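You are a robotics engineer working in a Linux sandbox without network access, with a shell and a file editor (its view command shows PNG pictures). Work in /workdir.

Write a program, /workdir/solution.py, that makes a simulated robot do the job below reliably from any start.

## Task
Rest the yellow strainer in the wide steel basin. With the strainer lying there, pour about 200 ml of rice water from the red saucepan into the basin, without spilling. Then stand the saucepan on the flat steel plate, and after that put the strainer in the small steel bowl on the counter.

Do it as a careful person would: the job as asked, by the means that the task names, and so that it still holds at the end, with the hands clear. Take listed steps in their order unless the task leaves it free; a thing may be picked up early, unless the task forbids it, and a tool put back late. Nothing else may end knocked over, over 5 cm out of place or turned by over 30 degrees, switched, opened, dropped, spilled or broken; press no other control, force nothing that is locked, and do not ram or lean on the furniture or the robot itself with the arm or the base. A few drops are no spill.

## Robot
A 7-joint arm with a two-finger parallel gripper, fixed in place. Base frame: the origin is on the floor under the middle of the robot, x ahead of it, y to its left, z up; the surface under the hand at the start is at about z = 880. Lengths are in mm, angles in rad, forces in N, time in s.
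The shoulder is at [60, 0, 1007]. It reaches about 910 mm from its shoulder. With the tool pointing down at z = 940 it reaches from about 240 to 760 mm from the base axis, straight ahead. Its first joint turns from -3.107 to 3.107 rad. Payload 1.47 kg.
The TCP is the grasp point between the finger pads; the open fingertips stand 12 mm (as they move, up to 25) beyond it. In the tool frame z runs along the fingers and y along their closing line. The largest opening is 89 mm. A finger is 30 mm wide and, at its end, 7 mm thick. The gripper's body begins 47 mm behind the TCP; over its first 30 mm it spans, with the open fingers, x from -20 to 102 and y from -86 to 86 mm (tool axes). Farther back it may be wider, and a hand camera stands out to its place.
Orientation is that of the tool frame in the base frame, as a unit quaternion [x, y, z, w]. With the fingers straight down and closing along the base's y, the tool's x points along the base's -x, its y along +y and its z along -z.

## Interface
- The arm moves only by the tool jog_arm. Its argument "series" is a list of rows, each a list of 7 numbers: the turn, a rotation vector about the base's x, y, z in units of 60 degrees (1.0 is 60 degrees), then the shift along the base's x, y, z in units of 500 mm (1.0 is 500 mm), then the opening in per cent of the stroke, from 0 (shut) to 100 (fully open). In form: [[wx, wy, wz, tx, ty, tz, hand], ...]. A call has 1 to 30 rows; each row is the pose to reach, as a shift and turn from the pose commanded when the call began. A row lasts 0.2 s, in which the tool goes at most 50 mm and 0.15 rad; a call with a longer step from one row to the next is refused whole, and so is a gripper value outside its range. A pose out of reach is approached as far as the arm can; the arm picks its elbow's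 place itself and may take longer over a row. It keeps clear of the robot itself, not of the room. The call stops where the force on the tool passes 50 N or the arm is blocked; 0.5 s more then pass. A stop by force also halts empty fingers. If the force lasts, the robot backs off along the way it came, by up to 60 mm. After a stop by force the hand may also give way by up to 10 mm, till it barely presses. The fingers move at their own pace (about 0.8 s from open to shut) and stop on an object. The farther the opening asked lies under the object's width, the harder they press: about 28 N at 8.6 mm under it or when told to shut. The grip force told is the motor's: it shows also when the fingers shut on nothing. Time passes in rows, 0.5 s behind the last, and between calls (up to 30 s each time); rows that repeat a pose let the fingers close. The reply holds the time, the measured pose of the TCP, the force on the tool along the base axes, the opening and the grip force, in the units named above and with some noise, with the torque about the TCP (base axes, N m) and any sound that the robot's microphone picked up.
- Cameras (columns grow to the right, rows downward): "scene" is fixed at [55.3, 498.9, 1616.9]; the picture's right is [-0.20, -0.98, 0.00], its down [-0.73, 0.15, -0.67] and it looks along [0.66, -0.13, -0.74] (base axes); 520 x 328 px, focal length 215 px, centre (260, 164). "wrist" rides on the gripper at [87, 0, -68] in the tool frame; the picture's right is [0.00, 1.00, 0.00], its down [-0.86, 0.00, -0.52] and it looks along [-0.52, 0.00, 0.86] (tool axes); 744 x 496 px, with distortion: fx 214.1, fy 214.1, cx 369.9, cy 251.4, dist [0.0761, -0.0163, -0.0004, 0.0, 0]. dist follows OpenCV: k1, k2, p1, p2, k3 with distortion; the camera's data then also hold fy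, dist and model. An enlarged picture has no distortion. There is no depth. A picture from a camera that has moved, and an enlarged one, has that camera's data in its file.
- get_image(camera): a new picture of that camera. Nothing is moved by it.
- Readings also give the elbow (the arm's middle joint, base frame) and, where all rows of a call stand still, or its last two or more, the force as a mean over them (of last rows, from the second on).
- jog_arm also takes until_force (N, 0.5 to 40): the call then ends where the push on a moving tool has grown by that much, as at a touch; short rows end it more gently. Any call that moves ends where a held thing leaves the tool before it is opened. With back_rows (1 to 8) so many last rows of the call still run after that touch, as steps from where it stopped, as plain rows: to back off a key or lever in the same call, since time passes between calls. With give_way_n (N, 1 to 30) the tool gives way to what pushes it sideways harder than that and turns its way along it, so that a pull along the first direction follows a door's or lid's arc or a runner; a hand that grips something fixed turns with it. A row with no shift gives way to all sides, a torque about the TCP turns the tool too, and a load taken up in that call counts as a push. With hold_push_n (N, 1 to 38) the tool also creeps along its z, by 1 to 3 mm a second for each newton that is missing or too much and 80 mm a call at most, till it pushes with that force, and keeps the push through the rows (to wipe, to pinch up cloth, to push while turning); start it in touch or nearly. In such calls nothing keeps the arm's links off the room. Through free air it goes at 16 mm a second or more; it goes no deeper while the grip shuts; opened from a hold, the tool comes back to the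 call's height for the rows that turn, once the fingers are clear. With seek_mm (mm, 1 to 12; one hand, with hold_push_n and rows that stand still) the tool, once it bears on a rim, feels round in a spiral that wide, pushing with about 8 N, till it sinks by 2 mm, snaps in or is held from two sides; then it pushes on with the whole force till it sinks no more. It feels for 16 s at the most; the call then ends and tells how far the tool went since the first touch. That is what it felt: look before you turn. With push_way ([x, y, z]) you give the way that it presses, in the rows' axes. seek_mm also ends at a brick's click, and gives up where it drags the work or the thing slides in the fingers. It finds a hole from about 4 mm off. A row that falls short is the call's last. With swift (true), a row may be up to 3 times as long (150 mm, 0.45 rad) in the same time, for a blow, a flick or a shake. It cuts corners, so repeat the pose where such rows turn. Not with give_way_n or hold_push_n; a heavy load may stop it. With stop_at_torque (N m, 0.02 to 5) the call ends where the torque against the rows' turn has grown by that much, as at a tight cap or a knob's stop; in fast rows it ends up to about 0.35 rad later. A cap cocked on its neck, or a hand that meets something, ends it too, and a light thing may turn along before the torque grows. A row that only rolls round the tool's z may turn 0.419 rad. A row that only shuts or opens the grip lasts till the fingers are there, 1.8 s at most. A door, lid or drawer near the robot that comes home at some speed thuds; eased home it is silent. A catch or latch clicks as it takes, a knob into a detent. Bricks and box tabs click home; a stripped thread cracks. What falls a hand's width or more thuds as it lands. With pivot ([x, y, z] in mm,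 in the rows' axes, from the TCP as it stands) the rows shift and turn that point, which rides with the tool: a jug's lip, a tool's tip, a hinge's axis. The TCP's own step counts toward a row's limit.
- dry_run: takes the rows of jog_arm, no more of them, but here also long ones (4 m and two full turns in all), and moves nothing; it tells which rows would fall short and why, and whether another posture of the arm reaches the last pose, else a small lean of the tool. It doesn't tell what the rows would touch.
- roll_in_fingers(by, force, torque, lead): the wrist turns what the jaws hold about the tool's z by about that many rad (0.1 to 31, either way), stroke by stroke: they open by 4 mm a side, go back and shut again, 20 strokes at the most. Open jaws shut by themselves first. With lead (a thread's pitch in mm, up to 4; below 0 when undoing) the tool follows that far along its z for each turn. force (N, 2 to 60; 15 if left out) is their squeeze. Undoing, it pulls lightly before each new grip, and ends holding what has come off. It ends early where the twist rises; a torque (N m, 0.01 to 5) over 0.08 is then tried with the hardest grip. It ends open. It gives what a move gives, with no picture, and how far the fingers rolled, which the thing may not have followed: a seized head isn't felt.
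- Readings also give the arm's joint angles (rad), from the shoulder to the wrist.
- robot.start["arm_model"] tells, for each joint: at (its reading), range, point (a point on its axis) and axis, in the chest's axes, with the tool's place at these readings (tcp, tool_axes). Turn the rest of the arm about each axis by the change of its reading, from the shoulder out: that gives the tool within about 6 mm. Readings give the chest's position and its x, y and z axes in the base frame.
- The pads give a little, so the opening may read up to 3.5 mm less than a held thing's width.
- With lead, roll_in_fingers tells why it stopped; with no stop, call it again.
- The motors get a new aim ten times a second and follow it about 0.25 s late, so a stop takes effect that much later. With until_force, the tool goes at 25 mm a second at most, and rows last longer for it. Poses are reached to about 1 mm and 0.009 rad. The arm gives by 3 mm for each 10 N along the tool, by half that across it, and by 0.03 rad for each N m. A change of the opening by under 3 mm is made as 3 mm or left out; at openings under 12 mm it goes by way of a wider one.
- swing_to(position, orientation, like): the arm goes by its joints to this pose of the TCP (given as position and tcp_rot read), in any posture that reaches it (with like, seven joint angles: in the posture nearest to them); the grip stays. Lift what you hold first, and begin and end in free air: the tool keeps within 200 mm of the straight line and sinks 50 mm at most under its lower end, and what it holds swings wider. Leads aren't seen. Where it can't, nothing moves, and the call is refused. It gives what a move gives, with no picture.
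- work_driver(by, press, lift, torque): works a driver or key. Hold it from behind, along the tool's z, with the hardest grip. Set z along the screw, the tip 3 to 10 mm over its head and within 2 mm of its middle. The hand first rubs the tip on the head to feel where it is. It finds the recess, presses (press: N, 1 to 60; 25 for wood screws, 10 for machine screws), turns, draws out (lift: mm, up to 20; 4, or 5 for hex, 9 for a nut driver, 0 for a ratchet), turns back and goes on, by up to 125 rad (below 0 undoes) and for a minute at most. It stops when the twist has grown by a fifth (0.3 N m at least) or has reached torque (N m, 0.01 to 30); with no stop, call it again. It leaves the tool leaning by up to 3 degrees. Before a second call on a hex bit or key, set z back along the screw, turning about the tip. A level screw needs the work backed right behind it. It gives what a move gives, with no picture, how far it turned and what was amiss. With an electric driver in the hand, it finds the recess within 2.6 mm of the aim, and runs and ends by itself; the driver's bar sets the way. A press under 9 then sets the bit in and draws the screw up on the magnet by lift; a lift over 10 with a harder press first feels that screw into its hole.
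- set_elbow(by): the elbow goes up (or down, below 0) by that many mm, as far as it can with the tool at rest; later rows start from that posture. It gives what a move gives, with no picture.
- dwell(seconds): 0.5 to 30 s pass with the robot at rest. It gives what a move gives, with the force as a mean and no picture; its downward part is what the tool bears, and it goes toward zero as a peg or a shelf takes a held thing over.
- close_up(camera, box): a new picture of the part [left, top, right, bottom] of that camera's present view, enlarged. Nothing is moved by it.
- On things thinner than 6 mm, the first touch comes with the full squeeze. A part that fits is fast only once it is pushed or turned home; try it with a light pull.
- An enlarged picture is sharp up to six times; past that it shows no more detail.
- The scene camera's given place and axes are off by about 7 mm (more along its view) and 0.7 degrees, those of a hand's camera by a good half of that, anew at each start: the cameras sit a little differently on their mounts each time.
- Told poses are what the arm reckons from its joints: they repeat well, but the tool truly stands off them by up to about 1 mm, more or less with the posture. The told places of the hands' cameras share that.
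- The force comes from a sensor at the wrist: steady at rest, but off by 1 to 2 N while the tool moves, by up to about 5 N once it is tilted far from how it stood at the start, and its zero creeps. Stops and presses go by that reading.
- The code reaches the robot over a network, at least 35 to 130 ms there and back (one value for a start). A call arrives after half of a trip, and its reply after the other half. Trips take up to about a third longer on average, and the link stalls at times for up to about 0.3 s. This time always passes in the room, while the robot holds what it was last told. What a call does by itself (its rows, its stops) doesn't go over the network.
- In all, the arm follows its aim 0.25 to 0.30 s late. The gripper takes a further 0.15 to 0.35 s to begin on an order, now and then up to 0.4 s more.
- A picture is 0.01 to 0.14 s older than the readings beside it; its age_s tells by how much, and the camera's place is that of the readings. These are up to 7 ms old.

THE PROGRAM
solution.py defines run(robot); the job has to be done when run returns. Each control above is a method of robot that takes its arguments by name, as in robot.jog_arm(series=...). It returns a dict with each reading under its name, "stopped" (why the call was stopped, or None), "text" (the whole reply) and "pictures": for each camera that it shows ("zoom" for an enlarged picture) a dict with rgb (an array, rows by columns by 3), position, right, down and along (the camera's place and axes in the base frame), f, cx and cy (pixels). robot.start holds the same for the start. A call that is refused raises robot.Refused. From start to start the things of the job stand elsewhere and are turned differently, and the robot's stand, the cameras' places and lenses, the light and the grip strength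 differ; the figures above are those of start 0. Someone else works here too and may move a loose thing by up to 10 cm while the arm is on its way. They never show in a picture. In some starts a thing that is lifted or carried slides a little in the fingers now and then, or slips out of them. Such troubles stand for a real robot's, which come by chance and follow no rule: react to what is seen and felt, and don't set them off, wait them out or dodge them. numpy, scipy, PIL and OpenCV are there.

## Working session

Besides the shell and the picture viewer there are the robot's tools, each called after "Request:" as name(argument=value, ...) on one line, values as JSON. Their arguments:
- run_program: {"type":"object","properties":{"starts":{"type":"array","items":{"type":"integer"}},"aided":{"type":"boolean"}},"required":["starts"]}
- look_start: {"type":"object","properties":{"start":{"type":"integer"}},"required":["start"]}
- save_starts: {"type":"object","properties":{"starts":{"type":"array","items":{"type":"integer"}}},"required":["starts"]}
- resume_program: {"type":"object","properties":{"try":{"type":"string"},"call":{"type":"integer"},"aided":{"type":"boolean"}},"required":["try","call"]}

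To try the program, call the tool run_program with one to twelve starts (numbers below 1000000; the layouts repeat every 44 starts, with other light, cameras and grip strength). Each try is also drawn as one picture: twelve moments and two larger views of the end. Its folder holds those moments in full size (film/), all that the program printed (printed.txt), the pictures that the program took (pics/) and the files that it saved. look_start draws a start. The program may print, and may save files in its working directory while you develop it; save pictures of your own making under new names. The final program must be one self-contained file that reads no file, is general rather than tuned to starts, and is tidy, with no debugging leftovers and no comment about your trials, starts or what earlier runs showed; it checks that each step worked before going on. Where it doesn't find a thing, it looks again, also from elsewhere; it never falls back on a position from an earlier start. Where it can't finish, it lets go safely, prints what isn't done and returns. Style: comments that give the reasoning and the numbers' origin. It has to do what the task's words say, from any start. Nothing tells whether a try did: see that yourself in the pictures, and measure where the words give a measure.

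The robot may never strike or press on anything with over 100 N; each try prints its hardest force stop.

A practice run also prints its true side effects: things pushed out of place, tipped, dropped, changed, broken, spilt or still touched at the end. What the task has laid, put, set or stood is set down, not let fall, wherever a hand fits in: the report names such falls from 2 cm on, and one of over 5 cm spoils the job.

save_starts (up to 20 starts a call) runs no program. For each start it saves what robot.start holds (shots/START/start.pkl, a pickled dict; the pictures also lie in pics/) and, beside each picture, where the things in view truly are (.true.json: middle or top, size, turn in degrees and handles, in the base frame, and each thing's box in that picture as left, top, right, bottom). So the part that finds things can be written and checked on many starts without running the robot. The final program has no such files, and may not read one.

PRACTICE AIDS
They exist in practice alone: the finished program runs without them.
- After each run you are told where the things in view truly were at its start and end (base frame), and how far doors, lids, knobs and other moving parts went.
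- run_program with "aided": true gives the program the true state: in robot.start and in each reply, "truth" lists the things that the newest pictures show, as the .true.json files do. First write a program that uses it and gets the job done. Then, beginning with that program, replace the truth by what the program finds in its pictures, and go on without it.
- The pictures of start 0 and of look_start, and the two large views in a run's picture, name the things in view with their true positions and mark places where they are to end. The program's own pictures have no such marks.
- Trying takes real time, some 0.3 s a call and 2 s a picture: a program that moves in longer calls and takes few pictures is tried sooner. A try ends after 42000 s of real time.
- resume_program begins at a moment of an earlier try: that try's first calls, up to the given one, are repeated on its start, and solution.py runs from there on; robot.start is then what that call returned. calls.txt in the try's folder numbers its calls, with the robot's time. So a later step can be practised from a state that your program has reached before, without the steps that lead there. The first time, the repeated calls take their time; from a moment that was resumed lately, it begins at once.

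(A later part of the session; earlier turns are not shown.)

Request:
run_program(starts=[1,4,5,6,8,9,12,20,22,24,27,31], aided=true)

```text
start 1: the program ran to its end; ended at 260 s after 141 calls; force stops 0; side effects: none; picture: runs/024_start1/film.png
truly, at the start (base frame, mm): strainer middle [520.0, -71.0, 900.0], turned -47.0 degrees; steel basin middle [378.0, 160.0, 919.0], turned -66.0 degrees; saucepan middle [361.0, 541.0, 922.0], turned 53.0 degrees; steel plate middle [232.0, 761.0, 890.0], turned -116.0 degrees; steel bowl middle [496.0, 374.0, 906.0], turned -27.0 degrees
truly, at the end (base frame, mm): strainer middle [467.0, 392.0, 917.0], turned 150.0 degrees; steel basin middle [378.0, 160.0, 919.0], turned -66.0 degrees; saucepan middle [302.0, 742.0, 926.0], turned -3.0 degrees; steel plate middle [232.0, 761.0, 890.0], turned -116.0 degrees; steel bowl middle [496.0, 374.0, 906.0], turned -27.0 degrees; steel tumbler middle [792.0, 389.0, 928.0], turned -45.0 degrees
truly, parts that move: top drawer unit drawer slides from 0 (shut) to 475 (open) mm: 0 at the start, 0 to 0 on the way, 0 at the end; kitchen scale tare button slides from 0 (shut) to 2 (open) mm: -0 at the start, -0 to -0 on the way, -0 at the end
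52:str phi0 r130 tw180 lean0 w25.3 | 102:sau phi-90 r72 tw0 lean-0 w5.3 | L35.6=0ml 7.64N | tip40.6 | L24.8=170ml 5.92N | tip41.2 | L23.7=189ml 5.46N | 155:sau phi-90 r72 tw1 lean-1 w5.3 | 168:slid 25mm 5deg | 229:str phi0 r133 tw180 lean-20 w25.3 | end 260

start 4: the program ran to its end; ended at 261 s after 145 calls; force stops 0; side effects: none; picture: runs/024_start4/film.png
truly, at the start (base frame, mm): strainer middle [677.0, -33.0, 900.0], turned 157.0 degrees; steel basin middle [470.0, 180.0, 919.0], turned 73.0 degrees; saucepan middle [346.0, 533.0, 922.0], turned 43.0 degrees; steel plate middle [303.0, 810.0, 890.0], turned 128.0 degrees; steel bowl middle [688.0, 346.0, 906.0], turned -28.0 degrees
truly, at the end (base frame, mm): strainer middle [688.0, 313.0, 917.0], turned -90.0 degrees; steel basin middle [470.0, 181.0, 919.0], turned 73.0 degrees; saucepan middle [237.0, 849.0, 926.0], turned 150.0 degrees; steel plate middle [303.0, 810.0, 890.0], turned 128.0 degrees; steel bowl middle [688.0, 346.0, 906.0], turned -28.0 degrees; steel tumbler middle [827.0, 425.0, 928.0], turned -45.0 degrees; spray head middle [951.0, 336.0, 957.0], turned -45.0 degrees; teaspoon middle [817.0, 145.0, 887.0], turned 52.0 degrees; spray bottle middle [951.0, 336.0, 947.0], turned -45.0 degrees
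truly, parts that move: top drawer unit drawer slides from 0 (shut) to 475 (open) mm: 0 at the start, 0 to 0 on the way, 0 at the end; kitchen scale tare button slides from 0 (shut) to 2 (open) mm: -0 at the start, -0 to -0 on the way, -0 at the end; dial turns from 0 (shut) to 355 (open) degrees: 0 at the start, 0 to 0 on the way, 0 at the end
50:str phi-0 r133 tw180 lean-20 w25.2 | 99:slid 15mm 3deg | 99:sau phi60 r72 tw-31 lean-37 w7.7 | afar2 | L34.7=0ml 8.07N | tip41.4 | L23.8=172ml 6.12N | tip41.9 | L21.8=204ml 6.01N | 163:sau phi60 r70 tw-30 lean-35 w7.7 | 223:str phi0 r133 tw180 lean-20 w25.2 | end 261

start 5: the program ran to its end; ended at 276 s after 157 calls; force stops 0; side effects: saucepan is still touched; picture: runs/024_start5/film.png
truly, at the start (base frame, mm): strainer middle [302.0, -339.0, 900.0], turned 146.0 degrees; steel basin middle [744.0, -499.0, 921.0], turned 105.0 degrees; saucepan middle [444.0, 120.0, 922.0], turned 180.0 degrees; steel plate middle [443.0, 353.0, 890.0], turned -158.0 degrees; steel bowl middle [577.0, -64.0, 906.0], turned -170.0 degrees
truly, at the end (base frame, mm): strainer middle [707.0, -474.0, 927.0], turned 150.0 degrees; steel basin middle [744.0, -497.0, 922.0], turned 106.0 degrees; saucepan middle [684.0, -424.0, 1000.0], turned -173.0 degrees; steel bowl middle [577.0, -64.0, 906.0], turned -170.0 degrees; steel tumbler middle [785.0, -285.0, 928.0], turned -90.0 degrees; jar lid middle [980.0, -305.0, 982.0], turned -90.0 degrees; jar lid middle [985.0, -410.0, 947.0], turned -89.0 degrees; rice jar middle [980.0, -305.0, 933.0], turned -90.0 degrees; bottle cap middle [950.0, -525.0, 1008.0], turned -98.0 degrees; funnel middle [915.0, -200.0, 921.0], turned -50.0 degrees; fenugreek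 jar middle [985.0, -410.0, 916.0], turned -89.0 degrees; kitchen timer middle [872.0, -551.0, 911.0], turned -89.0 degrees; teaspoon middle [580.0, -475.0, 887.0], turned 7.0 degrees; coconut oil bottle middle [950.0, -525.0, 946.0], turned -98.0 degrees; spray bottle middle [984.0, -468.0, 905.0], turned 83.0 degrees; dial middle [902.0, -551.0, 911.0], turned to 1.0 degrees (shut 0.0, open 355.0)
truly, parts that move: top drawer unit drawer slides from 0 (shut) to 475 (open) mm: 0 at the start, 0 to 0 on the way, 0 at the end; second drawer unit drawer slides from 0 (shut) to 475 (open) mm: 0 at the start, 0 to 0 on the way, 0 at the end; ceramic hot plate heat dial turns from 210 (shut) to 0 (open) degrees: 210 at the start, 210 to 210 on the way, 210 at the end; dial turns from 0 (shut) to 355 (open) degrees: 1 at the start, 1 to 1 on the way, 1 at the end; kitchen scale tare button slides from 0 (shut) to 2 (open) mm: -0 at the start, -0 to -0 on the way, -0 at the end
While letting go, there is no clear way within reach.
  STOP ['jog', 'feel', 'lower', 'let_go'] stopped in row 12: the force on the tool changed by as much as was asked; the commanded po
Stopped because there is no clear way within reach. Not done: pour the rice water; stand the saucepan on the plate; put the strainer in the bowl.
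43:str phi0 r135 tw180 lean-35 w25.2 | 93:slid 17mm 8deg | 93:sau phi-115 r71 tw161 lean-39 w8.3 | 106:slid 10mm 6deg | 111:slid 11mm 2deg | 135:TROUBLE the saucepan slid toward the fingertips | 159:slid 26mm 5deg | 159:sau phi-115 r72 tw154 lean-39 w7.6 | 172:slid 38mm 9deg | 179:slid 10mm 2deg | 181:slid 29mm 7deg | afar6 | 183:slid 12mm 5deg | afar6 | afar6 | L34.7=0ml 8.02N | tip41.4 | L31.1=56ml 7.00N | tip46.0 | L28.6=95ml 6.68N | tip46.0 | L28.3=100ml 5.85N | 257:TROUBLE only 100 ml are poured | 259:TROUBLE there is no clear way within reach | 260:sau phi-115 r71 tw158 lean-36 w7.6 | 260:TROUBLE there is no clear way within reach | 263:TROUBLE there is no clear way within reach | 264:TROUBLE there is no clear way within reach | end 276

start 6: the program ran to its end; ended at 236 s after 141 calls; force stops 0; side effects: none; picture: runs/024_start6/film.png
truly, at the start (base frame, mm): strainer middle [330.0, -619.0, 900.0], turned -88.0 degrees; steel basin middle [480.0, -191.0, 919.0], turned 157.0 degrees; saucepan middle [508.0, 54.0, 922.0], turned 176.0 degrees; steel plate middle [376.0, 403.0, 890.0], turned -172.0 degrees; steel bowl middle [842.0, 37.0, 906.0], turned 114.0 degrees
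truly, at the end (base frame, mm): strainer middle [820.0, 14.0, 917.0], turned -135.0 degrees; steel basin middle [480.0, -191.0, 919.0], turned 157.0 degrees; saucepan middle [323.0, 349.0, 926.0], turned -135.0 degrees; steel plate middle [376.0, 403.0, 890.0], turned -172.0 degrees; steel bowl middle [842.0, 37.0, 906.0], turned 114.0 degrees; steel tumbler middle [835.0, -285.0, 928.0], turned -90.0 degrees; funnel middle [965.0, -200.0, 921.0], turned -50.0 degrees
truly, parts that move: ceramic hot plate heat dial turns from 210 (shut) to 0 (open) degrees: 210 at the start, 210 to 210 on the way, 210 at the end; top drawer unit drawer slides from 0 (shut) to 475 (open) mm: 0 at the start, 0 to 0 on the way, 0 at the end; second drawer unit drawer slides from 0 (shut) to 475 (open) mm: 0 at the start, 0 to 0 on the way, 0 at the end; dial turns from 0 (shut) to 355 (open) degrees: 0 at the start, 0 to 0 on the way, 0 at the end; spray button slides from 0 (shut) to 6 (open) mm: -0 at the start, -0 to -0 on the way, -0 at the end
44:str phi-0 r127 tw0 lean-20 w25.2 | afar6 | 98:sau phi90 r72 tw180 lean-0 w5.5 | L35.3=0ml 9.19N | tip40.9 | L24.2=176ml 7.32N | tip41.2 | L23.7=184ml 7.04N | 152:sau phi90 r72 tw180 lean-0 w5.2 | 172:slid 20mm 4deg | 203:str phi0 r133 tw180 lean-20 w25.2 | end 236

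start 8: the program ran to its end; ended at 287 s after 155 calls; force stops 0; side effects: none; picture: runs/024_start8/film.png
truly, at the start (base frame, mm): strainer middle [726.0, -173.0, 900.0], turned -60.0 degrees; steel basin middle [526.0, 26.0, 919.0], turned -111.0 degrees; saucepan middle [299.0, 399.0, 922.0], turned -135.0 degrees; steel plate middle [216.0, 733.0, 890.0], turned 134.0 degrees; steel bowl middle [538.0, 551.0, 906.0], turned -105.0 degrees
truly, at the end (base frame, mm): strainer middle [548.0, 520.0, 917.0], turned -75.0 degrees; steel basin middle [526.0, 26.0, 919.0], turned -111.0 degrees; saucepan middle [142.0, 755.0, 926.0], turned 165.0 degrees; steel plate middle [216.0, 733.0, 890.0], turned 134.0 degrees; steel bowl middle [538.0, 551.0, 906.0], turned -105.0 degrees
truly, parts that move: ceramic hot plate heat dial turns from 210 (shut) to 0 (open) degrees: 210 at the start, 210 to 210 on the way, 210 at the end; kitchen scale tare button slides from 0 (shut) to 2 (open) mm: -0 at the start, -0 to -0 on the way, -0 at the end
  227 loc ucepan [214. 727. 884.] h165 t0 err 8 -0 t0
46:str phi0 r127 tw-0 lean-20 w25.2 | afar7 | 110:sau phi90 r71 tw-180 lean-0 w5.6 | L35.7=0ml 8.22N | tip40.5 | L24.8=172ml 6.32N | tip41.1 | L23.7=189ml 6.22N | 167:sau phi90 r71 tw-180 lean0 w5.2 | 248:str phi0 r133 tw180 lean-20 w25.2 | end 287

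start 9: the program ran to its end; ended at 256 s after 151 calls; force stops 0; side effects: none; picture: runs/024_start9/film.png
truly, at the start (base frame, mm): strainer middle [579.0, 57.0, 900.0], turned 48.0 degrees; steel basin middle [433.0, 192.0, 919.0], turned 158.0 degrees; saucepan middle [300.0, 399.0, 922.0], turned -135.0 degrees; steel plate middle [36.0, 527.0, 890.0], turned 62.0 degrees; steel bowl middle [593.0, 519.0, 906.0], turned -28.0 degrees
truly, at the end (base frame, mm): strainer middle [601.0, 489.0, 917.0], turned -75.0 degrees; steel basin middle [433.0, 192.0, 919.0], turned 158.0 degrees; saucepan middle [18.0, 454.0, 926.0], turned -105.0 degrees; steel plate middle [36.0, 527.0, 890.0], turned 62.0 degrees; steel bowl middle [593.0, 519.0, 906.0], turned -28.0 degrees; steel tumbler middle [827.0, 354.0, 928.0], turned -45.0 degrees; funnel middle [859.0, 506.0, 921.0], turned -5.0 degrees
truly, parts that move: spray button slides from 0 (shut) to 6 (open) mm: -0 at the start, -0 to -0 on the way, -0 at the end; dial turns from 0 (shut) to 355 (open) degrees: 0 at the start, 0 to 0 on the way, 0 at the end; kitchen scale tare button slides from 0 (shut) to 2 (open) mm: -0 at the start, -0 to -0 on the way, -0 at the end
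  187 loc ucepan [ 36. 536. 884.] h-105 t0 err 8 -0 t0
50:str phi0 r130 tw180 lean0 w25.2 | 58:slid 22mm 6deg | 94:sau phi90 r72 tw180 lean-0 w5.6 | 107:slid 31mm 6deg | L39.2=0ml 7.84N | tip37.5 | L29.1=160ml 6.45N | tip38.7 | L26.2=206ml 6.26N | 151:sau phi90 r72 tw-179 lean4 w6.5 | 204:str phi0 r133 tw180 lean-20 w25.2 | 222:slid 40mm 11deg | 236:slid 16mm 5deg | end 256

start 12: the program ran to its end; ended at 265 s after 147 calls; force stops 0; side effects: none; picture: runs/024_start12/film.png
truly, at the start (base frame, mm): strainer middle [553.0, 2.0, 900.0], turned 118.0 degrees; steel basin middle [619.0, 287.0, 919.0], turned 140.0 degrees; saucepan middle [256.0, 295.0, 922.0], turned 148.0 degrees; steel plate middle [162.0, 726.0, 890.0], turned 86.0 degrees; steel bowl middle [599.0, 557.0, 906.0], turned 30.0 degrees
truly, at the end (base frame, mm): strainer middle [569.0, 558.0, 917.0], turned -180.0 degrees; steel basin middle [619.0, 287.0, 919.0], turned 140.0 degrees; saucepan middle [229.0, 689.0, 926.0], turned -29.0 degrees; steel plate middle [162.0, 726.0, 890.0], turned 86.0 degrees; steel bowl middle [599.0, 557.0, 906.0], turned 30.0 degrees; steel tumbler middle [792.0, 389.0, 928.0], turned -45.0 degrees; funnel middle [824.0, 541.0, 921.0], turned -5.0 degrees
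truly, parts that move: spray button slides from 0 (shut) to 6 (open) mm: -0 at the start, -0 to -0 on the way, -0 at the end; dial turns from 0 (shut) to 355 (open) degrees: 0 at the start, 0 to 0 on the way, 0 at the end; kitchen scale tare button slides from 0 (shut) to 2 (open) mm: -0 at the start, -0 to -0 on the way, -0 at the end
44:str phi-0 r133 tw180 lean-20 w25.2 | 99:sau phi-90 r73 tw-179 lean1 w5.7 | L35.6=0ml 8.34N | tip40.6 | L24.3=178ml 6.40N | tip40.8 | L23.4=193ml 6.05N | 161:sau phi-90 r71 tw-180 lean0 w5.2 | 228:str phi0 r133 tw180 lean-20 w25.2 | end 264

start 20: the program ran to its end; ended at 265 s after 152 calls; force stops 0; side effects: none; picture: runs/024_start20/film.png
truly, at the start (base frame, mm): strainer middle [577.0, -14.0, 900.0], turned 108.0 degrees; steel basin middle [310.0, 182.0, 919.0], turned -51.0 degrees; saucepan middle [338.0, 531.0, 922.0], turned 37.0 degrees; steel plate middle [189.0, 776.0, 890.0], turned -170.0 degrees; steel bowl middle [489.0, 316.0, 906.0], turned -172.0 degrees
truly, at the end (base frame, mm): strainer middle [489.0, 283.0, 917.0], turned -90.0 degrees; steel basin middle [310.0, 182.0, 919.0], turned -51.0 degrees; saucepan middle [263.0, 758.0, 926.0], turned -14.0 degrees; steel plate middle [189.0, 776.0, 890.0], turned -170.0 degrees; steel bowl middle [489.0, 316.0, 906.0], turned -172.0 degrees; steel tumbler middle [756.0, 425.0, 928.0], turned -45.0 degrees; spray button middle [880.0, 336.0, 1039.0], slid to -0.0 (shut 0.0, open 6.0); spray head middle [880.0, 336.0, 957.0], turned -45.0 degrees; teaspoon middle [746.0, 145.0, 887.0], turned 52.0 degrees
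truly, parts that move: spray button slides from 0 (shut) to 6 (open) mm: -0 at the start, -0 to -0 on the way, -0 at the end; dial turns from 0 (shut) to 355 (open) degrees: 0 at the start, 0 to 0 on the way, 0 at the end; top drawer unit drawer slides from 0 (shut) to 475 (open) mm: 0 at the start, 0 to 0 on the way, 0 at the end; kitchen scale tare button slides from 0 (shut) to 2 (open) mm: -0 at the start, -0 to -0 on the way, -0 at the end
  219 loc ucepan [186. 765. 884.] h-15 t0 err 12 -1 t0
48:TROUBLE the fingers missed the strainer | 82:str phi0 r133 tw180 lean-20 w25.3 | 127:sau phi-60 r71 tw27 lean-14 w7.0 | afar2 | L35.6=0ml 8.66N | tip40.6 | L24.3=180ml 6.55N | 168:sau phi-60 r71 tw28 lean-12 w6.7 | 237:str phi0 r133 tw180 lean-20 w25.3 | end 265

start 22: the program ran to its end; ended at 248 s after 139 calls; force stops 0; side effects: none; picture: runs/024_start22/film.png
truly, at the start (base frame, mm): strainer middle [635.0, 36.0, 900.0], turned 16.0 degrees; steel basin middle [481.0, 266.0, 919.0], turned 119.0 degrees; saucepan middle [299.0, 469.0, 922.0], turned -135.0 degrees; steel plate middle [106.0, 697.0, 890.0], turned -51.0 degrees; steel bowl middle [666.0, 508.0, 906.0], turned -75.0 degrees
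truly, at the end (base frame, mm): strainer middle [634.0, 509.0, 917.0], turned -180.0 degrees; steel basin middle [481.0, 266.0, 919.0], turned 119.0 degrees; saucepan middle [106.0, 621.0, 926.0], turned -90.0 degrees; steel plate middle [106.0, 697.0, 890.0], turned -51.0 degrees; steel bowl middle [666.0, 508.0, 906.0], turned -75.0 degrees; steel tumbler middle [827.0, 425.0, 928.0], turned -45.0 degrees; spray button middle [951.0, 336.0, 1039.0], slid to -0.0 (shut 0.0, open 6.0); funnel middle [859.0, 577.0, 921.0], turned -5.0 degrees; spray head middle [951.0, 336.0, 957.0], turned -45.0 degrees
truly, parts that move: spray button slides from 0 (shut) to 6 (open) mm: -0 at the start, -0 to -0 on the way, -0 at the end; dial turns from 0 (shut) to 355 (open) degrees: 0 at the start, 0 to 0 on the way, 0 at the end; ceramic hot plate heat dial turns from 210 (shut) to 0 (open) degrees: 210 at the start, 210 to 210 on the way, 210 at the end; kitchen scale tare button slides from 0 (shut) to 2 (open) mm: -0 at the start, -0 to -0 on the way, -0 at the end
51:str phi0 r127 tw-0 lean-20 w25.2 | afar6 | 110:sau phi60 r72 tw149 lean-0 w4.8 | L35.4=0ml 8.41N | tip40.8 | L23.9=181ml 6.00N | 149:sau phi60 r72 tw149 lean-0 w4.8 | 211:str phi0 r133 tw180 lean-20 w25.2 | end 248

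start 24: the program ran to its end; ended at 263 s after 148 calls; force stops 0; side effects: none; picture: runs/024_start24/film.png
truly, at the start (base frame, mm): strainer middle [301.0, -571.0, 900.0], turned -112.0 degrees; steel basin middle [373.0, -119.0, 919.0], turned 30.0 degrees; saucepan middle [748.0, 144.0, 922.0], turned -6.0 degrees; steel plate middle [681.0, 409.0, 890.0], turned -9.0 degrees; steel bowl middle [579.0, -100.0, 906.0], turned 168.0 degrees
truly, at the end (base frame, mm): strainer middle [563.0, -73.0, 917.0], turned 120.0 degrees; steel basin middle [373.0, -119.0, 919.0], turned 30.0 degrees; saucepan middle [717.0, 340.0, 926.0], turned -61.0 degrees; steel plate middle [681.0, 409.0, 890.0], turned -9.0 degrees; steel bowl middle [579.0, -100.0, 906.0], turned 168.0 degrees; steel tumbler middle [785.0, -235.0, 928.0], turned -90.0 degrees
truly, parts that move: ceramic hot plate heat dial turns from 210 (shut) to 0 (open) degrees: 210 at the start, 210 to 210 on the way, 210 at the end; top drawer unit drawer slides from 0 (shut) to 475 (open) mm: 0 at the start, 0 to 0 on the way, 0 at the end; kitchen scale tare button slides from 0 (shut) to 2 (open) mm: -0 at the start, -0 to -0 on the way, -0 at the end
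  DRY row 25, 26, 27, 28 (row 25: the arm would meet the robot's body; short by 6.0 mm and 1.937 rad; another posture of the a
  DRY row 20 (row 20: the arm would meet the robot's body; short by 6.0 mm and 1.571 rad; another posture of the arm reaches t
  DRY row 23, 24, 25, 26, 27 (row 23: joint 7 at its end (1 is at the shoulder); short by 8.0 mm and 2.234 rad; another postur
44:str phi0 r127 tw-0 lean-20 w25.2 | afar4 | 104:sau phi-115 r72 tw156 lean0 w4.8 | L35.8=0ml 8.76N | tip40.5 | L24.7=175ml 6.90N | tip40.8 | L23.9=188ml 6.65N | 168:sau phi-115 r72 tw156 lean0 w4.8 | 236:str phi-0 r133 tw180 lean-20 w25.2 | end 263

start 27: the program ran to its end; ended at 293 s after 189 calls; force stops 0; side effects: none; picture: runs/024_start27/film.png
truly, at the start (base frame, mm): strainer middle [647.0, 64.0, 900.0], turned -75.0 degrees; steel basin middle [477.0, 325.0, 919.0], turned -125.0 degrees; saucepan middle [346.0, 490.0, 922.0], turned -134.0 degrees; steel plate middle [250.0, 832.0, 890.0], turned -157.0 degrees; steel bowl middle [671.0, 511.0, 906.0], turned -123.0 degrees
truly, at the end (base frame, mm): strainer middle [466.0, 279.0, 926.0], turned -105.0 degrees; steel basin middle [477.0, 325.0, 919.0], turned -125.0 degrees; saucepan middle [349.0, 491.0, 922.0], turned -132.0 degrees; steel plate middle [250.0, 832.0, 890.0], turned -157.0 degrees; steel bowl middle [671.0, 511.0, 906.0], turned -123.0 degrees
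truly, parts that move: ceramic hot plate heat dial turns from 210 (shut) to 0 (open) degrees: 210 at the start, 210 to 210 on the way, 210 at the end; kitchen scale tare button slides from 0 (shut) to 2 (open) mm: -0 at the start, -0 to -0 on the way, -0 at the end
  102 loc ucepan [402. 549. 880.] h-135 t0 err 6 -1 t0
  STOP ['jog', 'feel', 'take', 'stand_pan_on_plate'] stopped in row 3: the force on the tool changed by as much as was asked; the commanded pos
Stopped because the fingers missed the saucepan. Not done: stand the saucepan on the plate; put the strainer in the bowl.
51:str phi0 r133 tw180 lean-20 w25.2 | 64:slid 28mm 8deg | 89:TROUBLE the saucepan is not to be seen | 119:sau phi-115 r72 tw159 lean-35 w8.4 | 127:slid 32mm 7deg | 133:slid 16mm 4deg | afar3 | afar4 | L35.6=0ml 8.82N | tip40.6 | L25.8=155ml 7.01N | tip42.1 | L23.2=196ml 6.56N | 178:sau phi-115 r72 tw159 lean-24 w8.4 | 202:slid 31mm 8deg | 202:TROUBLE there is no clear way within reach | 204:sau phi-115 r72 tw158 lean-16 w7.6 | 221:slid 19mm 4deg | 221:TROUBLE there is no clear way within reach | 227:slid 18mm 4deg | 237:TROUBLE a move ended early (fell short) | 242:TROUBLE there is no clear way within reach | 285:TROUBLE the fingers missed the saucepan | end 293

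start 31: the program ran to its end; ended at 260 s after 140 calls; force stops 0; side effects: none; picture: runs/024_start31/film.png
truly, at the start (base frame, mm): strainer middle [649.0, -64.0, 900.0], turned 118.0 degrees; steel basin middle [499.0, 277.0, 919.0], turned 58.0 degrees; saucepan middle [442.0, 614.0, 922.0], turned 51.0 degrees; steel plate middle [97.0, 526.0, 890.0], turned -143.0 degrees; steel bowl middle [671.0, 516.0, 906.0], turned -108.0 degrees
truly, at the end (base frame, mm): strainer middle [638.0, 516.0, 917.0], turned 180.0 degrees; steel basin middle [499.0, 277.0, 919.0], turned 58.0 degrees; saucepan middle [22.0, 530.0, 926.0], turned 178.0 degrees; steel plate middle [97.0, 526.0, 890.0], turned -143.0 degrees; steel bowl middle [671.0, 516.0, 906.0], turned -108.0 degrees; steel tumbler middle [827.0, 425.0, 928.0], turned -45.0 degrees; spray button middle [951.0, 336.0, 1039.0], slid to -0.0 (shut 0.0, open 6.0); funnel middle [859.0, 577.0, 921.0], turned -5.0 degrees; spray head middle [951.0, 336.0, 957.0], turned -45.0 degrees; top drawer unit drawer middle [514.0, 267.0, 755.0], slid to 0.0 (shut 0.0, open 475.0)
truly, parts that move: top drawer unit drawer slides from 0 (shut) to 475 (open) mm: 0 at the start, 0 to 0 on the way, 0 at the end; second drawer unit drawer slides from 0 (shut) to 475 (open) mm: 0 at the start, 0 to 0 on the way, 0 at the end; kitchen scale tare button slides from 0 (shut) to 2 (open) mm: -0 at the start, -0 to -0 on the way, -0 at the end; spray button slides from 0 (shut) to 6 (open) mm: -0 at the start, -0 to -0 on the way, -0 at the end
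47:str phi0 r133 tw180 lean-20 w25.2 | 56:slid 19mm 5deg | 98:sau phi115 r72 tw24 lean0 w4.8 | L35.5=0ml 8.17N | tip40.7 | L24.2=179ml 6.22N | tip40.8 | L23.3=194ml 6.16N | 166:sau phi116 r71 tw24 lean-0 w4.8 | 230:str phi0 r133 tw180 lean-20 w25.2 | end 260
```

```bash
cd /workdir; ls; ls src dev; wc -l src/*; ls runs | tail -20; nproc
```

```text
__pycache__
dev
pics
runs
shots
solution.py
src
start0
dev:
a1.py
a10.py
a2.py
a3.py
a4.py
a5.py
a6.py
a7.py
a8.py
a9.py
build.sh
cal.pkl
collect.py
ed.py
ev.py
exp_dry.py
exp_flow.py
exp_g.py
fit.py
hook.py
kin.py
level.py
lg.py
lib0.py
m_scene0.png
m_wrist0.png
mock.py
mont.py
off.py
pan.pkl
pour1.py
pr.sh
rect.py
replay.py
src_old
t1.py
t10.py
t11.py
t12.py
t13.py
t2.py
t3.py
t4.py
t5.py
t6.py
t7.py
t8.py
t9.py
v.png
view.py
x_bias.py

src:
00_head.py
10_geom.py
20_kin.py
30_arm.py
40_view.py
45_things.py
50_room.py
60_plan.py
65_eyes.py
70_job.py
   68 src/00_head.py
  128 src/10_geom.py
   86 src/20_kin.py
  105 src/30_arm.py
  218 src/40_view.py
  263 src/45_things.py
   76 src/50_room.py
  164 src/60_plan.py
  231 src/65_eyes.py
  263 src/70_job.py
 1602 total
022_start6
022_start7
023_start12
023_start22
023_start27
023_start31
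023_start5
023_start8
024_start1
024_start12
024_start20
024_start22
024_start24
024_start27
024_start31
024_start4
024_start5
024_start6
024_start8
024_start9
2
```

```bash
cd /workdir; cat src/00_head.py src/60_plan.py
```

```text
"""Rest the strainer in the basin, pour 200 ml of rice water through it, and put pan and strainer away.

The hand camera finds the vessels by their rims and the strainer by its yellow outline. Each
thing is looked at from close by before the hand goes to it, and once more on arrival. The
strainer is held by its handle and the saucepan by its wall, where the camera sees both how
the pan hangs in the fingers and how high the water stands; that level measures the pour.

Lengths are in mm, angles in rad, forces in N. Poses and frames are 4 x 4 matrices in the base frame.
"""
from collections import namedtuple
from itertools import chain

import cv2
import numpy as np
from scipy.optimize import least_squares
from scipy.spatial.transform import Rotation

# ---------------------------------------------------------------- the robot, from its description

COUNTER = 880.0
SHOULDER = np.array([60.0, 0.0, 1007.0])
STROKE = 89.0
ROW = 0.2                        # seconds
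STRETCHED = 0.40                 # the elbow joint's reading with the arm straight
ARM_RADIUS = 65.0                # the thickest link, with a margin
LEAST_SLACK = 0.05               # to a joint's limit, as the arm's model is a few mm off
HAND_POINTS = np.array([[0, 0, 25], [102, 0, -47], [102, 0, -90], [0, 86, -55], [0, -86, -55], [-40, 0, -60],
                        [-45, 0, -150], [45, 0, -150], [0, 50, -150], [0, -50, -150]], float)
MAP_LOW, MAP_HIGH, MAP_CELL = (-200, -900), (1100, 1000), 4.0        # all of the counter within reach
TRAVEL = COUNTER + 130           # clears the strainer's handle as it sticks out of the basin
# The longest step of a row, in mm and rad: just within the limits; calm enough for water; lifting off.
BRISK, GENTLE, CREEP = (48.0, 0.14), (28.0, 0.09), (8.0, 0.05)

# ---------------------------------------------------------------- the things, measured in pictures

Vessel = namedtuple("Vessel", "name radius height")                  # of the rim
BASIN = Vessel("steel basin", 101.7, 78.5)
BOWL = Vessel("steel bowl", 68.5, 53.0)
PLATE = Vessel("steel plate", 106.5, 19.0)
PAN = Vessel("saucepan", 80.5, 75.0)
STRAINER = Vessel("strainer", 41.0, 40.0)
FLOOR = 4.0                      # a vessel's floor over its foot

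CUP_FOOT, HANDLE_THICKNESS = 28.0, 5.0                               # the strainer's
STRAINER_TIP, LOOP_TIP = 152.0, 66.0                                 # its two ends, from the cup's middle
HANDLE_HALF_WIDTH = [58, 80, 125, 138], [12.4, 11.8, 13.1, 12.9]     # along its handle
STRAINER_PIECES = [((-62, 5), (-38, 11)),                            # loop, neck and handle,
                   ((35, 21), (58, 12)),                             # as (place, half width)
                   ((58, 12), (145, 13), (152, 7))]

HANDLE_RISE = [85, 130, 175, 232], [67, 76, 82, 83]                  # the pan's handle: radius, height
PAN_OUTSIDE = [0, 68, 75], [71, 75, 80.5]                            # its wall: height, radius
PAN_LIP, PAN_SHOULDER, PAN_FOOT = (80.5, 74.5), (74.8, 72.7), (72.6, 4.8)    # circles: radius, height
PAN_BORE = 71.0                  # its inner radius where the water stands
ML_PER_MM = np.pi * PAN_BORE ** 2 / 1000

# ---------------------------------------------------------------- the handling

WANTED = 200.0                   # ml
MOVED = 125.0                    # someone may move a thing by 100 mm, and its place is a little uncertain
MARGIN = 8.0                     # kept round the things: four times the error of a close look
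TRIES = 5
GRIPPED = {STRAINER: 25.0, PAN: 5.2}         # the opening on the handle, and on the curved wall
OPENING = {STRAINER: 48.0, PAN: 33.0}        # 11 mm to spare on either side of the handle, or of the lip
PAN_PINCH = 72.0, 46.0           # radius, height: so deep that the flared lip rests on top of the pad
PAN_HANG = np.radians(4)         # how far the full pan sags in the pads
# Level; the tilt for gauging, far from overflowing; then enough to leave only a third of the water.
TILTS = np.radians([0, 14, 22, 30, 38, 46])
# ---------------------------------------------------------------- grasps and stations

def strainer_grasps():
    """Tool poses in the strainer's frame, with their costs: a pinch across the handle.

    130 mm from the cup the handle's sides are parallel; the other places are for when a
    rim is in the fingers' way. Best is the camera on the cup's side and leaning back, where
    it sees the whole strainer; the other way round is for a handle otherwise out of reach.
    """
    return [(shift([along, 0, -HANDLE_THICKNESS / 2]) @ turn(flip * Z) @ DOWN @ turn(np.radians(lean) * Y)
             @ shift(-9.5 * Z), cost + extra)
            for along, extra in ((130, 0), (141, 2), (100, 4))
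            for flip, lean, cost in ((np.pi, 20, 0), (np.pi, 35, 0), (np.pi, 0, 1),
                                     (0, 0, 3), (0, 20, 3.3), (0, 35, 3.6))]


def pan_grasps():
    """Tool poses in the pan's frame, with their costs: a pinch on the wall beside the handle.

    The pads take next to no twist, so on the handle the full pan would swing down. On the
    wall it hangs by PAN_HANG, which the tool's tilt makes up for. The pan pours away from
    the hand, so the hand stays on the handle's half or near it. A lean along the wall adds
    reach, but leaves only a corner of the pad under the lip.
    """
    def grasp(where, flip, lean):
        # The gripper's body, 47 mm behind the TCP and 20 mm aside, has to stay above the lip.
        height = max(PAN_PINCH[1], PAN.height + 3 - 47 * np.cos(lean) + 20 * np.sin(lean))
        return (turn(where * Z) @ shift([PAN_PINCH[0], 0, height]) @ turn(PAN_HANG * Y)
                @ turn(flip * Z) @ DOWN @ turn(lean * Y))

    return [(grasp(side * where, flip, lean), 6 * lean + 0.4 * abs(where - np.pi / 2))
            for side in (1, -1) for where in np.radians([60, 90, 115])
            for flip in (np.pi / 2, -np.pi / 2) for lean in np.radians([0, 14, 27, 35])]


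def pick_station(frame, grasp):
    """Tool poses: 60 mm back along the fingers, the grasp, and lifted a little."""
    tool = frame @ grasp
    return np.array([tool @ shift(-60 * Z), tool, shift(25 * Z) @ tool])


def set_down_station(frames, hover):
    """For each resting frame: that many mm above it, then the frame itself."""
    return np.stack([shift(hover * Z) @ frames, frames], 1)


def strainer_station(vessel, centre):
    """The strainer in a vessel, for every heading.

    In the basin the cup goes in the middle. The bowl is so narrow that the loop meets
    the rim: 9 mm more that way lays it on the rim safely, with the cup hanging inside.
    """
    aside = -9 if vessel.radius < LOOP_TIP + 10 else 0
    frames = resting_in(vessel, centre, centre + circle(aside, n=24)[:, :2], np.arange(24) * np.pi / 12)
    return set_down_station(frames, COUNTER + vessel.height + STRAINER.height + 20 - frames[0, 2, 3])


def plate_station(centre):
    """The pan on the plate, for every heading; off the middle only to be within reach."""
    inward = (SHOULDER[:2] - centre) / polar(centre)[1]
    frames = np.array([standing(centre + off * inward, heading, COUNTER + FLOOR)
                       for off in (0, 15) for heading in np.arange(24) * np.pi / 12])
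    return set_down_station(frames, PLATE.height + 20), np.repeat([0, 1.0], 24)


def pouring_frames(lip, heading, side):
    """Pan frames tilted about the lip, which points along heading; side is the lip's bearing on the pan."""
    return np.array([standing(lip, heading, 0.0) @ turn(tilt * Y) @ shift([-PAN.radius, 0, -PAN.height])
                     @ turn(-side * Z) for tilt in TILTS])


def pour_station(cup, grasp, room):
    """The pan at each of the TILTS over the strainer's cup, for every heading.

    A slow stream clings to the pan's wall and lands up to 40 mm behind the lip, so the lip
    goes 20 mm beyond the cup's middle. The pan comes in high, is gauged well clear of the
    basin, and pours from as low as it can go, since water that falls far splashes out.
    """
    side = np.arctan2(-grasp[1, 3], -grasp[0, 3])
    inward = (SHOULDER[:2] - cup) / polar(cup)[1]
    choices, costs = [], []
    for off in (0, 20, 45):                              # off the middle only to be within reach
        for ahead, heading in zip(circle(20, n=24), np.arange(24) * np.pi / 12):
            frames = pouring_frames(cup + ahead[:2] + off * inward, heading, side)
            heights = room.overlap(apply(frames, BODIES[PAN])) + np.r_[30, 16, np.full(len(TILTS) - 2, 6)]
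            frames[:, 2, 3] += heights
            choices.append(frames)
            costs.append(off / 10 + max(0, heights[-2] - COUNTER - BASIN.height - 45) / 5)
    return np.array(choices), np.array(costs)


def tilt_leaving(level):
    """The tilt that leaves the water at this level, if reached at 2 degrees a second and held for 2 s.

    The line is measured: the water stands some 8 mm higher over the lip than geometry alone gives.
    """
    return np.radians(34.5 + (30 - level) / 1.15)


class Planner:
    """Rates stations, and takes the arm to the best one by a way that is clear."""

    def __init__(self, arm):
        self.arm = arm
        self.kinematics = arm.kinematics

    def rate(self, tools, body, room):
        """A cost for each choice of tool poses (choices, poses, 4, 4); infinite if it won't do."""
        points = apply(tools, body)
        costs = np.where(room.overlap(points).max(1) < 0, room.crowding(points).max(1), np.inf)
        clear = np.isfinite(costs)
        if clear.any():
            goals = tools[clear].reshape(-1, 4, 4)
            q = self.kinematics.natural(goals)
            slack = self.kinematics.slack(q, goals, body[::3]).reshape(clear.sum(), -1).min(1)
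            twist = np.abs(q[:, 6]).reshape(clear.sum(), -1).max(1)
            strain = 0.15 * twist + 15 * np.maximum(0, 0.6 - slack) ** 2
            costs[clear] += np.where(slack > LEAST_SLACK, strain, np.inf)
        return costs

    def way_up(self, pose, body):
        """Poses from this one to travelling height: straight up while in reach, then inward."""
        terms = np.tile(to_arm_terms(pose), (2, 7, 1))
        rise = max(0, TRAVEL - apply(pose, body)[:, 2].min())
        terms[0, :, 2] += np.linspace(rise, 0, 7)
        terms[1, :, 2] += rise
        terms[1, :, 1] -= 25 * np.arange(7)
        poses = from_arm_terms(terms.reshape(-1, 6))
        slack = self.kinematics.slack(self.kinematics.natural(poses), poses, body[::3])
        up, inward = np.minimum(slack, 0.25).reshape(2, 7).argmax(1)
        return [pose, poses[up], poses[7 + inward]]

    def routes(self, goal, body):
        """Lists of ways to the goal: up, round the robot directly or by a middle radius, down."""
        begin = self.arm.pose
        if np.linalg.norm(goal[:3, 3] - begin[:3, 3]) < 30 and angle_between(begin, goal) < 0.3:
            yield [line(begin, goal)]
        up, down = self.way_up(begin, body), self.way_up(goal, body)[::-1]
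        for radius in (None, 450, 380, 530):
            terms = to_arm_terms(np.array([up[-1], down[0]]))
            terms[:, 1] = radius or terms[:, 1]
            poses = [*up, *from_arm_terms(terms), *down]
            yield [arc(A, B) for A, B in zip(poses, poses[1:])
                   if not np.allclose(A, B, atol=0.01)] or [line(begin, goal)]

    def go(self, tools, costs, body, room, pace=BRISK):
        """Go to the first pose of the cheapest choice that can be followed; returns that choice."""
        for i in np.argsort(costs)[:10]:
            if not np.isfinite(costs[i]):
                break
            onward = [line(A, B) for A, B in zip(tools[i], tools[i, 1:])]
            rated = []
            for ways in self.routes(tools[i, 0], body):
                poses = sampled(ways, 15, 0.06)
                points = apply(poses, body)
                # Leaving a station, the hand may begin inside the margins, but not go deeper.
                if room.overlap(points).max() <= max(0, room.overlap(apply(self.arm.pose, body))):
                    rated.append((room.crowding(points).sum() + 0.1 * len(poses), ways))
            for _, ways in sorted(rated, key=lambda route: route[0]):
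                poses = sampled(ways + onward)
                if self.arm.slack_along(poses, body[::3]) > LEAST_SLACK and self.arm.robot_agrees(poses):
                    self.arm.follow(ways, pace)
                    return i
        raise Trouble("there is no clear way within reach")
```

```bash
cd /workdir; cat src/70_job.py
```

```text
# ---------------------------------------------------------------- the job

class Job(Worker):
    """The steps. Each can be begun again after trouble, and checks its own result."""

    def __init__(self, robot):
        super().__init__(robot)
        self.origin = None           # where the held thing stood
        self.pan_side = np.zeros(2)  # the direction from the basin to where the pan will be held
        self.full = None             # the water's level before the first drop
        self.regripped = False

    # ---- taking and setting down

    def rate_grasps(self, thing, grasps, stations):
        """Pick poses and their costs, counting the best way to serve each later station."""
        picks = np.array([pick_station(self.frames[thing], grasp) for grasp, _ in grasps])
        costs = self.planner.rate(picks, hand_body(OPENING[thing]), self.room(thing))
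        for i, (grasp, cost) in enumerate(grasps):
            costs[i] += cost
            for station in stations:
                if np.isfinite(costs[i]):
                    tools, extra, without = station(grasp)
                    rated = self.planner.rate(tools, self.body(thing, grasp), self.room(thing, *without))
                    costs[i] += (rated + extra).min()
        return picks, costs, [thing]

    def take(self, thing, grasps, stations):
        """Grasp a thing in a way that suits the later stations, and lift it."""
        if self.held is thing:
            return
        arm = self.arm
        arm.grip(OPENING[thing])
        hover, tool, lifted = self.approach(thing, lambda: self.rate_grasps(thing, grasps, stations))
        if not arm.feel(tool, 6, mm=5):
            arm.grip(0)
            arm.rest(0.5)
            if abs(arm.width - GRIPPED[thing]) < 3.5:    # the pads give by that much
                self.origin = self.frames.pop(thing)
                self.held, self.grasp = thing, np.linalg.inv(self.origin) @ tool
                arm.move(lifted, CREEP)
                self.glance()
                return
            arm.grip(OPENING[thing])
        arm.move(hover, GENTLE)
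        raise Trouble(f"the fingers missed the {thing.name}")

    def set_down(self, tool):
        """Lower what is held till it bears, and let go.

        The last stretch goes slowly; it is as long as the thing's height in the hand is uncertain.
        """
        arm, (force, leeway) = self.arm, (4.0, 11) if self.held is PAN else (1.5, 22)
        if arm.feel(shift(leeway * Z) @ tool, force + 1.5, mm=5):
            if self.held is STRAINER:
                self.allow_for_droop()
            arm.move(shift(20 * Z) @ arm.pose, GENTLE)
            raise Trouble(f"the {self.held.name} met something on the way down")
        arm.feel(shift(-leeway * Z) @ tool, force, mm=1.5)
        self.release()

    def allow_for_droop(self):
        """The strainer met the floor early, so it has swung down that far, unseen behind the fingers."""
        frames = nudged(self.held_frame(), shift(self.grasp[0, 3] * X),
                        [(0, 0)] * 4 + [(0, -0.9), (0, 0)], [1, 1, 1, 1, 46, 1])
        lowest = apply(frames, BODIES[STRAINER])[..., 2].min(1)
        self.grasp = np.linalg.inv(frames[np.abs(lowest - COUNTER - FLOOR).argmin()]) @ self.arm.pose

    def held_frame(self):
        return self.arm.pose @ np.linalg.inv(self.grasp)

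    def release(self):
        arm = self.arm
        self.frames[self.held] = self.held_frame()
        arm.grip(OPENING[self.held])
        arm.rest(0.5)
        self.released, self.held, self.grasp = self.held, None, None
        arm.move(arm.pose @ shift(-60 * Z), GENTLE)

    def put_back(self):
        """Set what is held down where it was taken from."""
        if self.held:
            below = [thing for thing in self.frames if np.linalg.norm(self.place(thing) - self.origin[:2, 3]) < 60]
            self.go(set_down_station(self.origin[None], 90 if below else 40) @ self.grasp, 0.0, below)
            self.glance()
            self.set_down(self.origin @ self.grasp)

    # ---- the strainer

    def strainer_lies_in(self, vessel):
        return (STRAINER in self.frames and self.distance(STRAINER, vessel) < vessel.radius - 35
                and self.frames[STRAINER][2, 3] < COUNTER + vessel.height + 12)

    def lay_strainer(self, vessel, shun=np.zeros(2)):
        """Move the strainer into a vessel, its handle turned away from the direction shun."""
        def station(grasp):
            frames = strainer_station(vessel, self.place(vessel))
            costs = 3 * np.maximum(0, 0.5 + frames[:, 0, :2, 0] @ shun)
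            if vessel is BASIN:                          # it has to be taken from there again
                picks = frames[:, 1:] @ pick_station(np.eye(4), grasps[0][0])
                costs += np.minimum(2, self.planner.rate(picks, hand_body(OPENING[STRAINER]), self.room(STRAINER)))
            return frames @ grasp, costs, [vessel]

        grasps = strainer_grasps()
        self.take(STRAINER, grasps, [station])
        self.set_down(self.approach(vessel, lambda: station(self.grasp))[1])
        self.locate(STRAINER)
        if not self.strainer_lies_in(vessel):
            raise Trouble(f"the strainer does not lie in the {vessel.name}")

    def rest_strainer_in_basin(self):
        """The strainer's handle has to point away from where the pan will come from."""
        if self.held is None:
            self.locate(PAN)
            stations = [lambda grasp: self.pouring(grasp, BASIN), self.on_plate]
            grasps = pan_grasps()
            grasp = grasps[self.rate_grasps(PAN, grasps, stations)[1].argmin()][0]
            tools, costs, without = self.pouring(grasp, BASIN)
            costs = costs + self.planner.rate(tools, self.body(PAN, grasp), self.room(PAN, *without))
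            side = tools[costs.argmin(), 0, :2, 3] - self.place(BASIN)
            self.pan_side = side / np.linalg.norm(side)
        self.lay_strainer(BASIN, self.pan_side)

    def put_strainer_in_bowl(self):
        self.lay_strainer(BOWL)

    # ---- the pan

    def pouring(self, grasp, into=STRAINER):
        frames, costs = pour_station(self.place(into), grasp, self.room(PAN))
        return frames @ grasp, costs, [BASIN]

    def on_plate(self, grasp):
        frames, costs = plate_station(self.place(PLATE))
        return frames @ grasp, costs, [PLATE]

    def ready_to_pour(self):
        """The pouring station, unless the pan has to be put down first."""
        if not self.strainer_lies_in(BASIN):
            self.put_back()
            raise Trouble("the strainer no longer lies in the basin")
        if self.grasp[2, 3] > PAN_PINCH[1] + 10 and not self.regripped:      # the lip is between the pads
            self.regripped = True
            self.put_back()
            raise Trouble("the saucepan slid toward the fingertips")
        return self.pouring(self.grasp)

    def gauge(self):
        """Let the water calm down and read its level; returns how many ml have left the pan."""
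        for _ in range(3):
            self.arm.rest(2)
            level = self.follow_pan(*self.picture(), slosh=0.01)
            if level:
                self.level, self.full = level, self.full or level
                return (self.full - level) * ML_PER_MM
        raise Trouble("the water in the saucepan is not to be seen")

    def tilt(self, frames, begin, end, rate, hold=0):
        """Take the pan along its frames from one tilt to another, in degrees a second, after a hold in s."""
        rows = max(1, int(np.ceil(np.degrees(abs(end - begin)) / rate / ROW)))
        angles = np.r_[np.full(round(hold / ROW), begin), np.linspace(begin, end, rows + 1)[1:]]
        self.arm.run(through(frames, np.interp(angles, TILTS, np.arange(len(TILTS)))) @ self.grasp)

    def tip(self, frames, last):
        """From the gauging tilt briskly to just before the water runs, slowly to the last tilt, and back."""
        arm, upright = self.arm, frames[1] @ self.grasp
        if displacement(PAN, self.held_frame(), frames[1]) > 8:
            arm.move(upright, CREEP)
        first = max(TILTS[1], min(last, tilt_leaving(self.level)) - np.radians(5))
        try:
            self.tilt(frames, TILTS[1], first, 8)
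            self.tilt(frames, first, last, 2)
            self.tilt(frames, last, TILTS[1], 10, hold=1.6)      # a call's own end makes up the 2 s
        except Trouble:
            arm.move(upright, GENTLE)                            # or the water would run on
            raise

    def pour(self):
        """Tip for the whole amount, gauge, and tip again if more than a tenth is missing."""
        if not self.strainer_lies_in(BASIN):
            self.rest_strainer_in_basin()
        self.take(PAN, pan_grasps(), [self.pouring, self.on_plate])
        frames = self.approach(BASIN, self.ready_to_pour, STRAINER) @ np.linalg.inv(self.grasp)
        self.tilt(frames, 0, TILTS[1], 8)
        poured = self.gauge()
        last = aim = tilt_leaving(self.full - WANTED / ML_PER_MM)
        for _ in range(3):
            if poured > 0.9 * WANTED:
                break
            self.tip(frames, min(last, TILTS[-1]))
            poured = self.gauge()
            # A tip ends while the water still runs, so even the same tilt again gives a degree's worth.
            last += aim - tilt_leaving(self.level) - np.radians(1)
        self.arm.move(frames[0] @ self.grasp, CREEP)
        if poured < 0.85 * WANTED:
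            raise Trouble(f"only {poured:.0f} ml are poured")

    def stand_pan_on_plate(self):
        self.take(PAN, pan_grasps(), [self.on_plate])
        self.set_down(self.approach(PLATE, lambda: self.on_plate(self.grasp))[1])
        self.locate(PAN)
        if self.distance(PAN, PLATE) > 28:               # then its foot would be on the plate's rim
            raise Trouble("the saucepan does not stand on the plate")

    # ---- trouble

    def recover(self):
        """Note whether the load was lost, and get the empty hand out from among the things."""
        arm = self.arm
        arm.rest(1)
        if self.held and arm.width < GRIPPED[self.held] / 4:
            frame = self.held_frame()
            height = STRAINER.height if self.held is STRAINER else 0
            self.frames[self.held] = standing(frame[:2, 3], heading_of(frame), COUNTER + height)
            self.released = self.held = self.grasp = None
        if not self.held:
            arm.grip(max(arm.opening, OPENING[PAN]))
            arm.move(self.planner.way_up(arm.pose, self.body(None, None))[1], GENTLE)

    def attempt(self, step):
        """Try a step again after trouble: with half the margins, and every second time from a new survey."""
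        for failures in range(TRIES):
            self.margin = MARGIN / 2 if failures else MARGIN
            try:
                if failures:
                    self.recover()
                if failures in (2, 4) and self.frames:
                    self.put_back()
                    self.recover()
                    self.survey()
                return step()
            except Trouble as trouble:
                last = trouble
        raise last

    def let_go(self):
        """Put the load back, or else lower it till it bears; then take the hand away."""
        def lower():
            if self.held:
                self.arm.feel(shift((COUNTER - self.arm.pose[2, 3]) * Z) @ self.arm.pose, 6, mm=4)
                self.release()

        for action in (self.recover, self.put_back, lower, self.recover):
            try:
                action()
            except Trouble as trouble:
                print(f"While letting go, {trouble}.")


def run(robot):
    job = Job(robot)
    steps = {"find the things": job.survey,
             "rest the strainer in the basin": job.rest_strainer_in_basin,
             "pour the rice water": job.pour,
             "stand the saucepan on the plate": job.stand_pan_on_plate,
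             "put the strainer in the bowl": job.put_strainer_in_bowl}
    for i, step in enumerate(steps.values()):
        try:
            job.attempt(step)
        except Trouble as trouble:
            job.let_go()
            print(f"Stopped because {trouble}. Not done: {'; '.join(list(steps)[i:])}.")
            return
```

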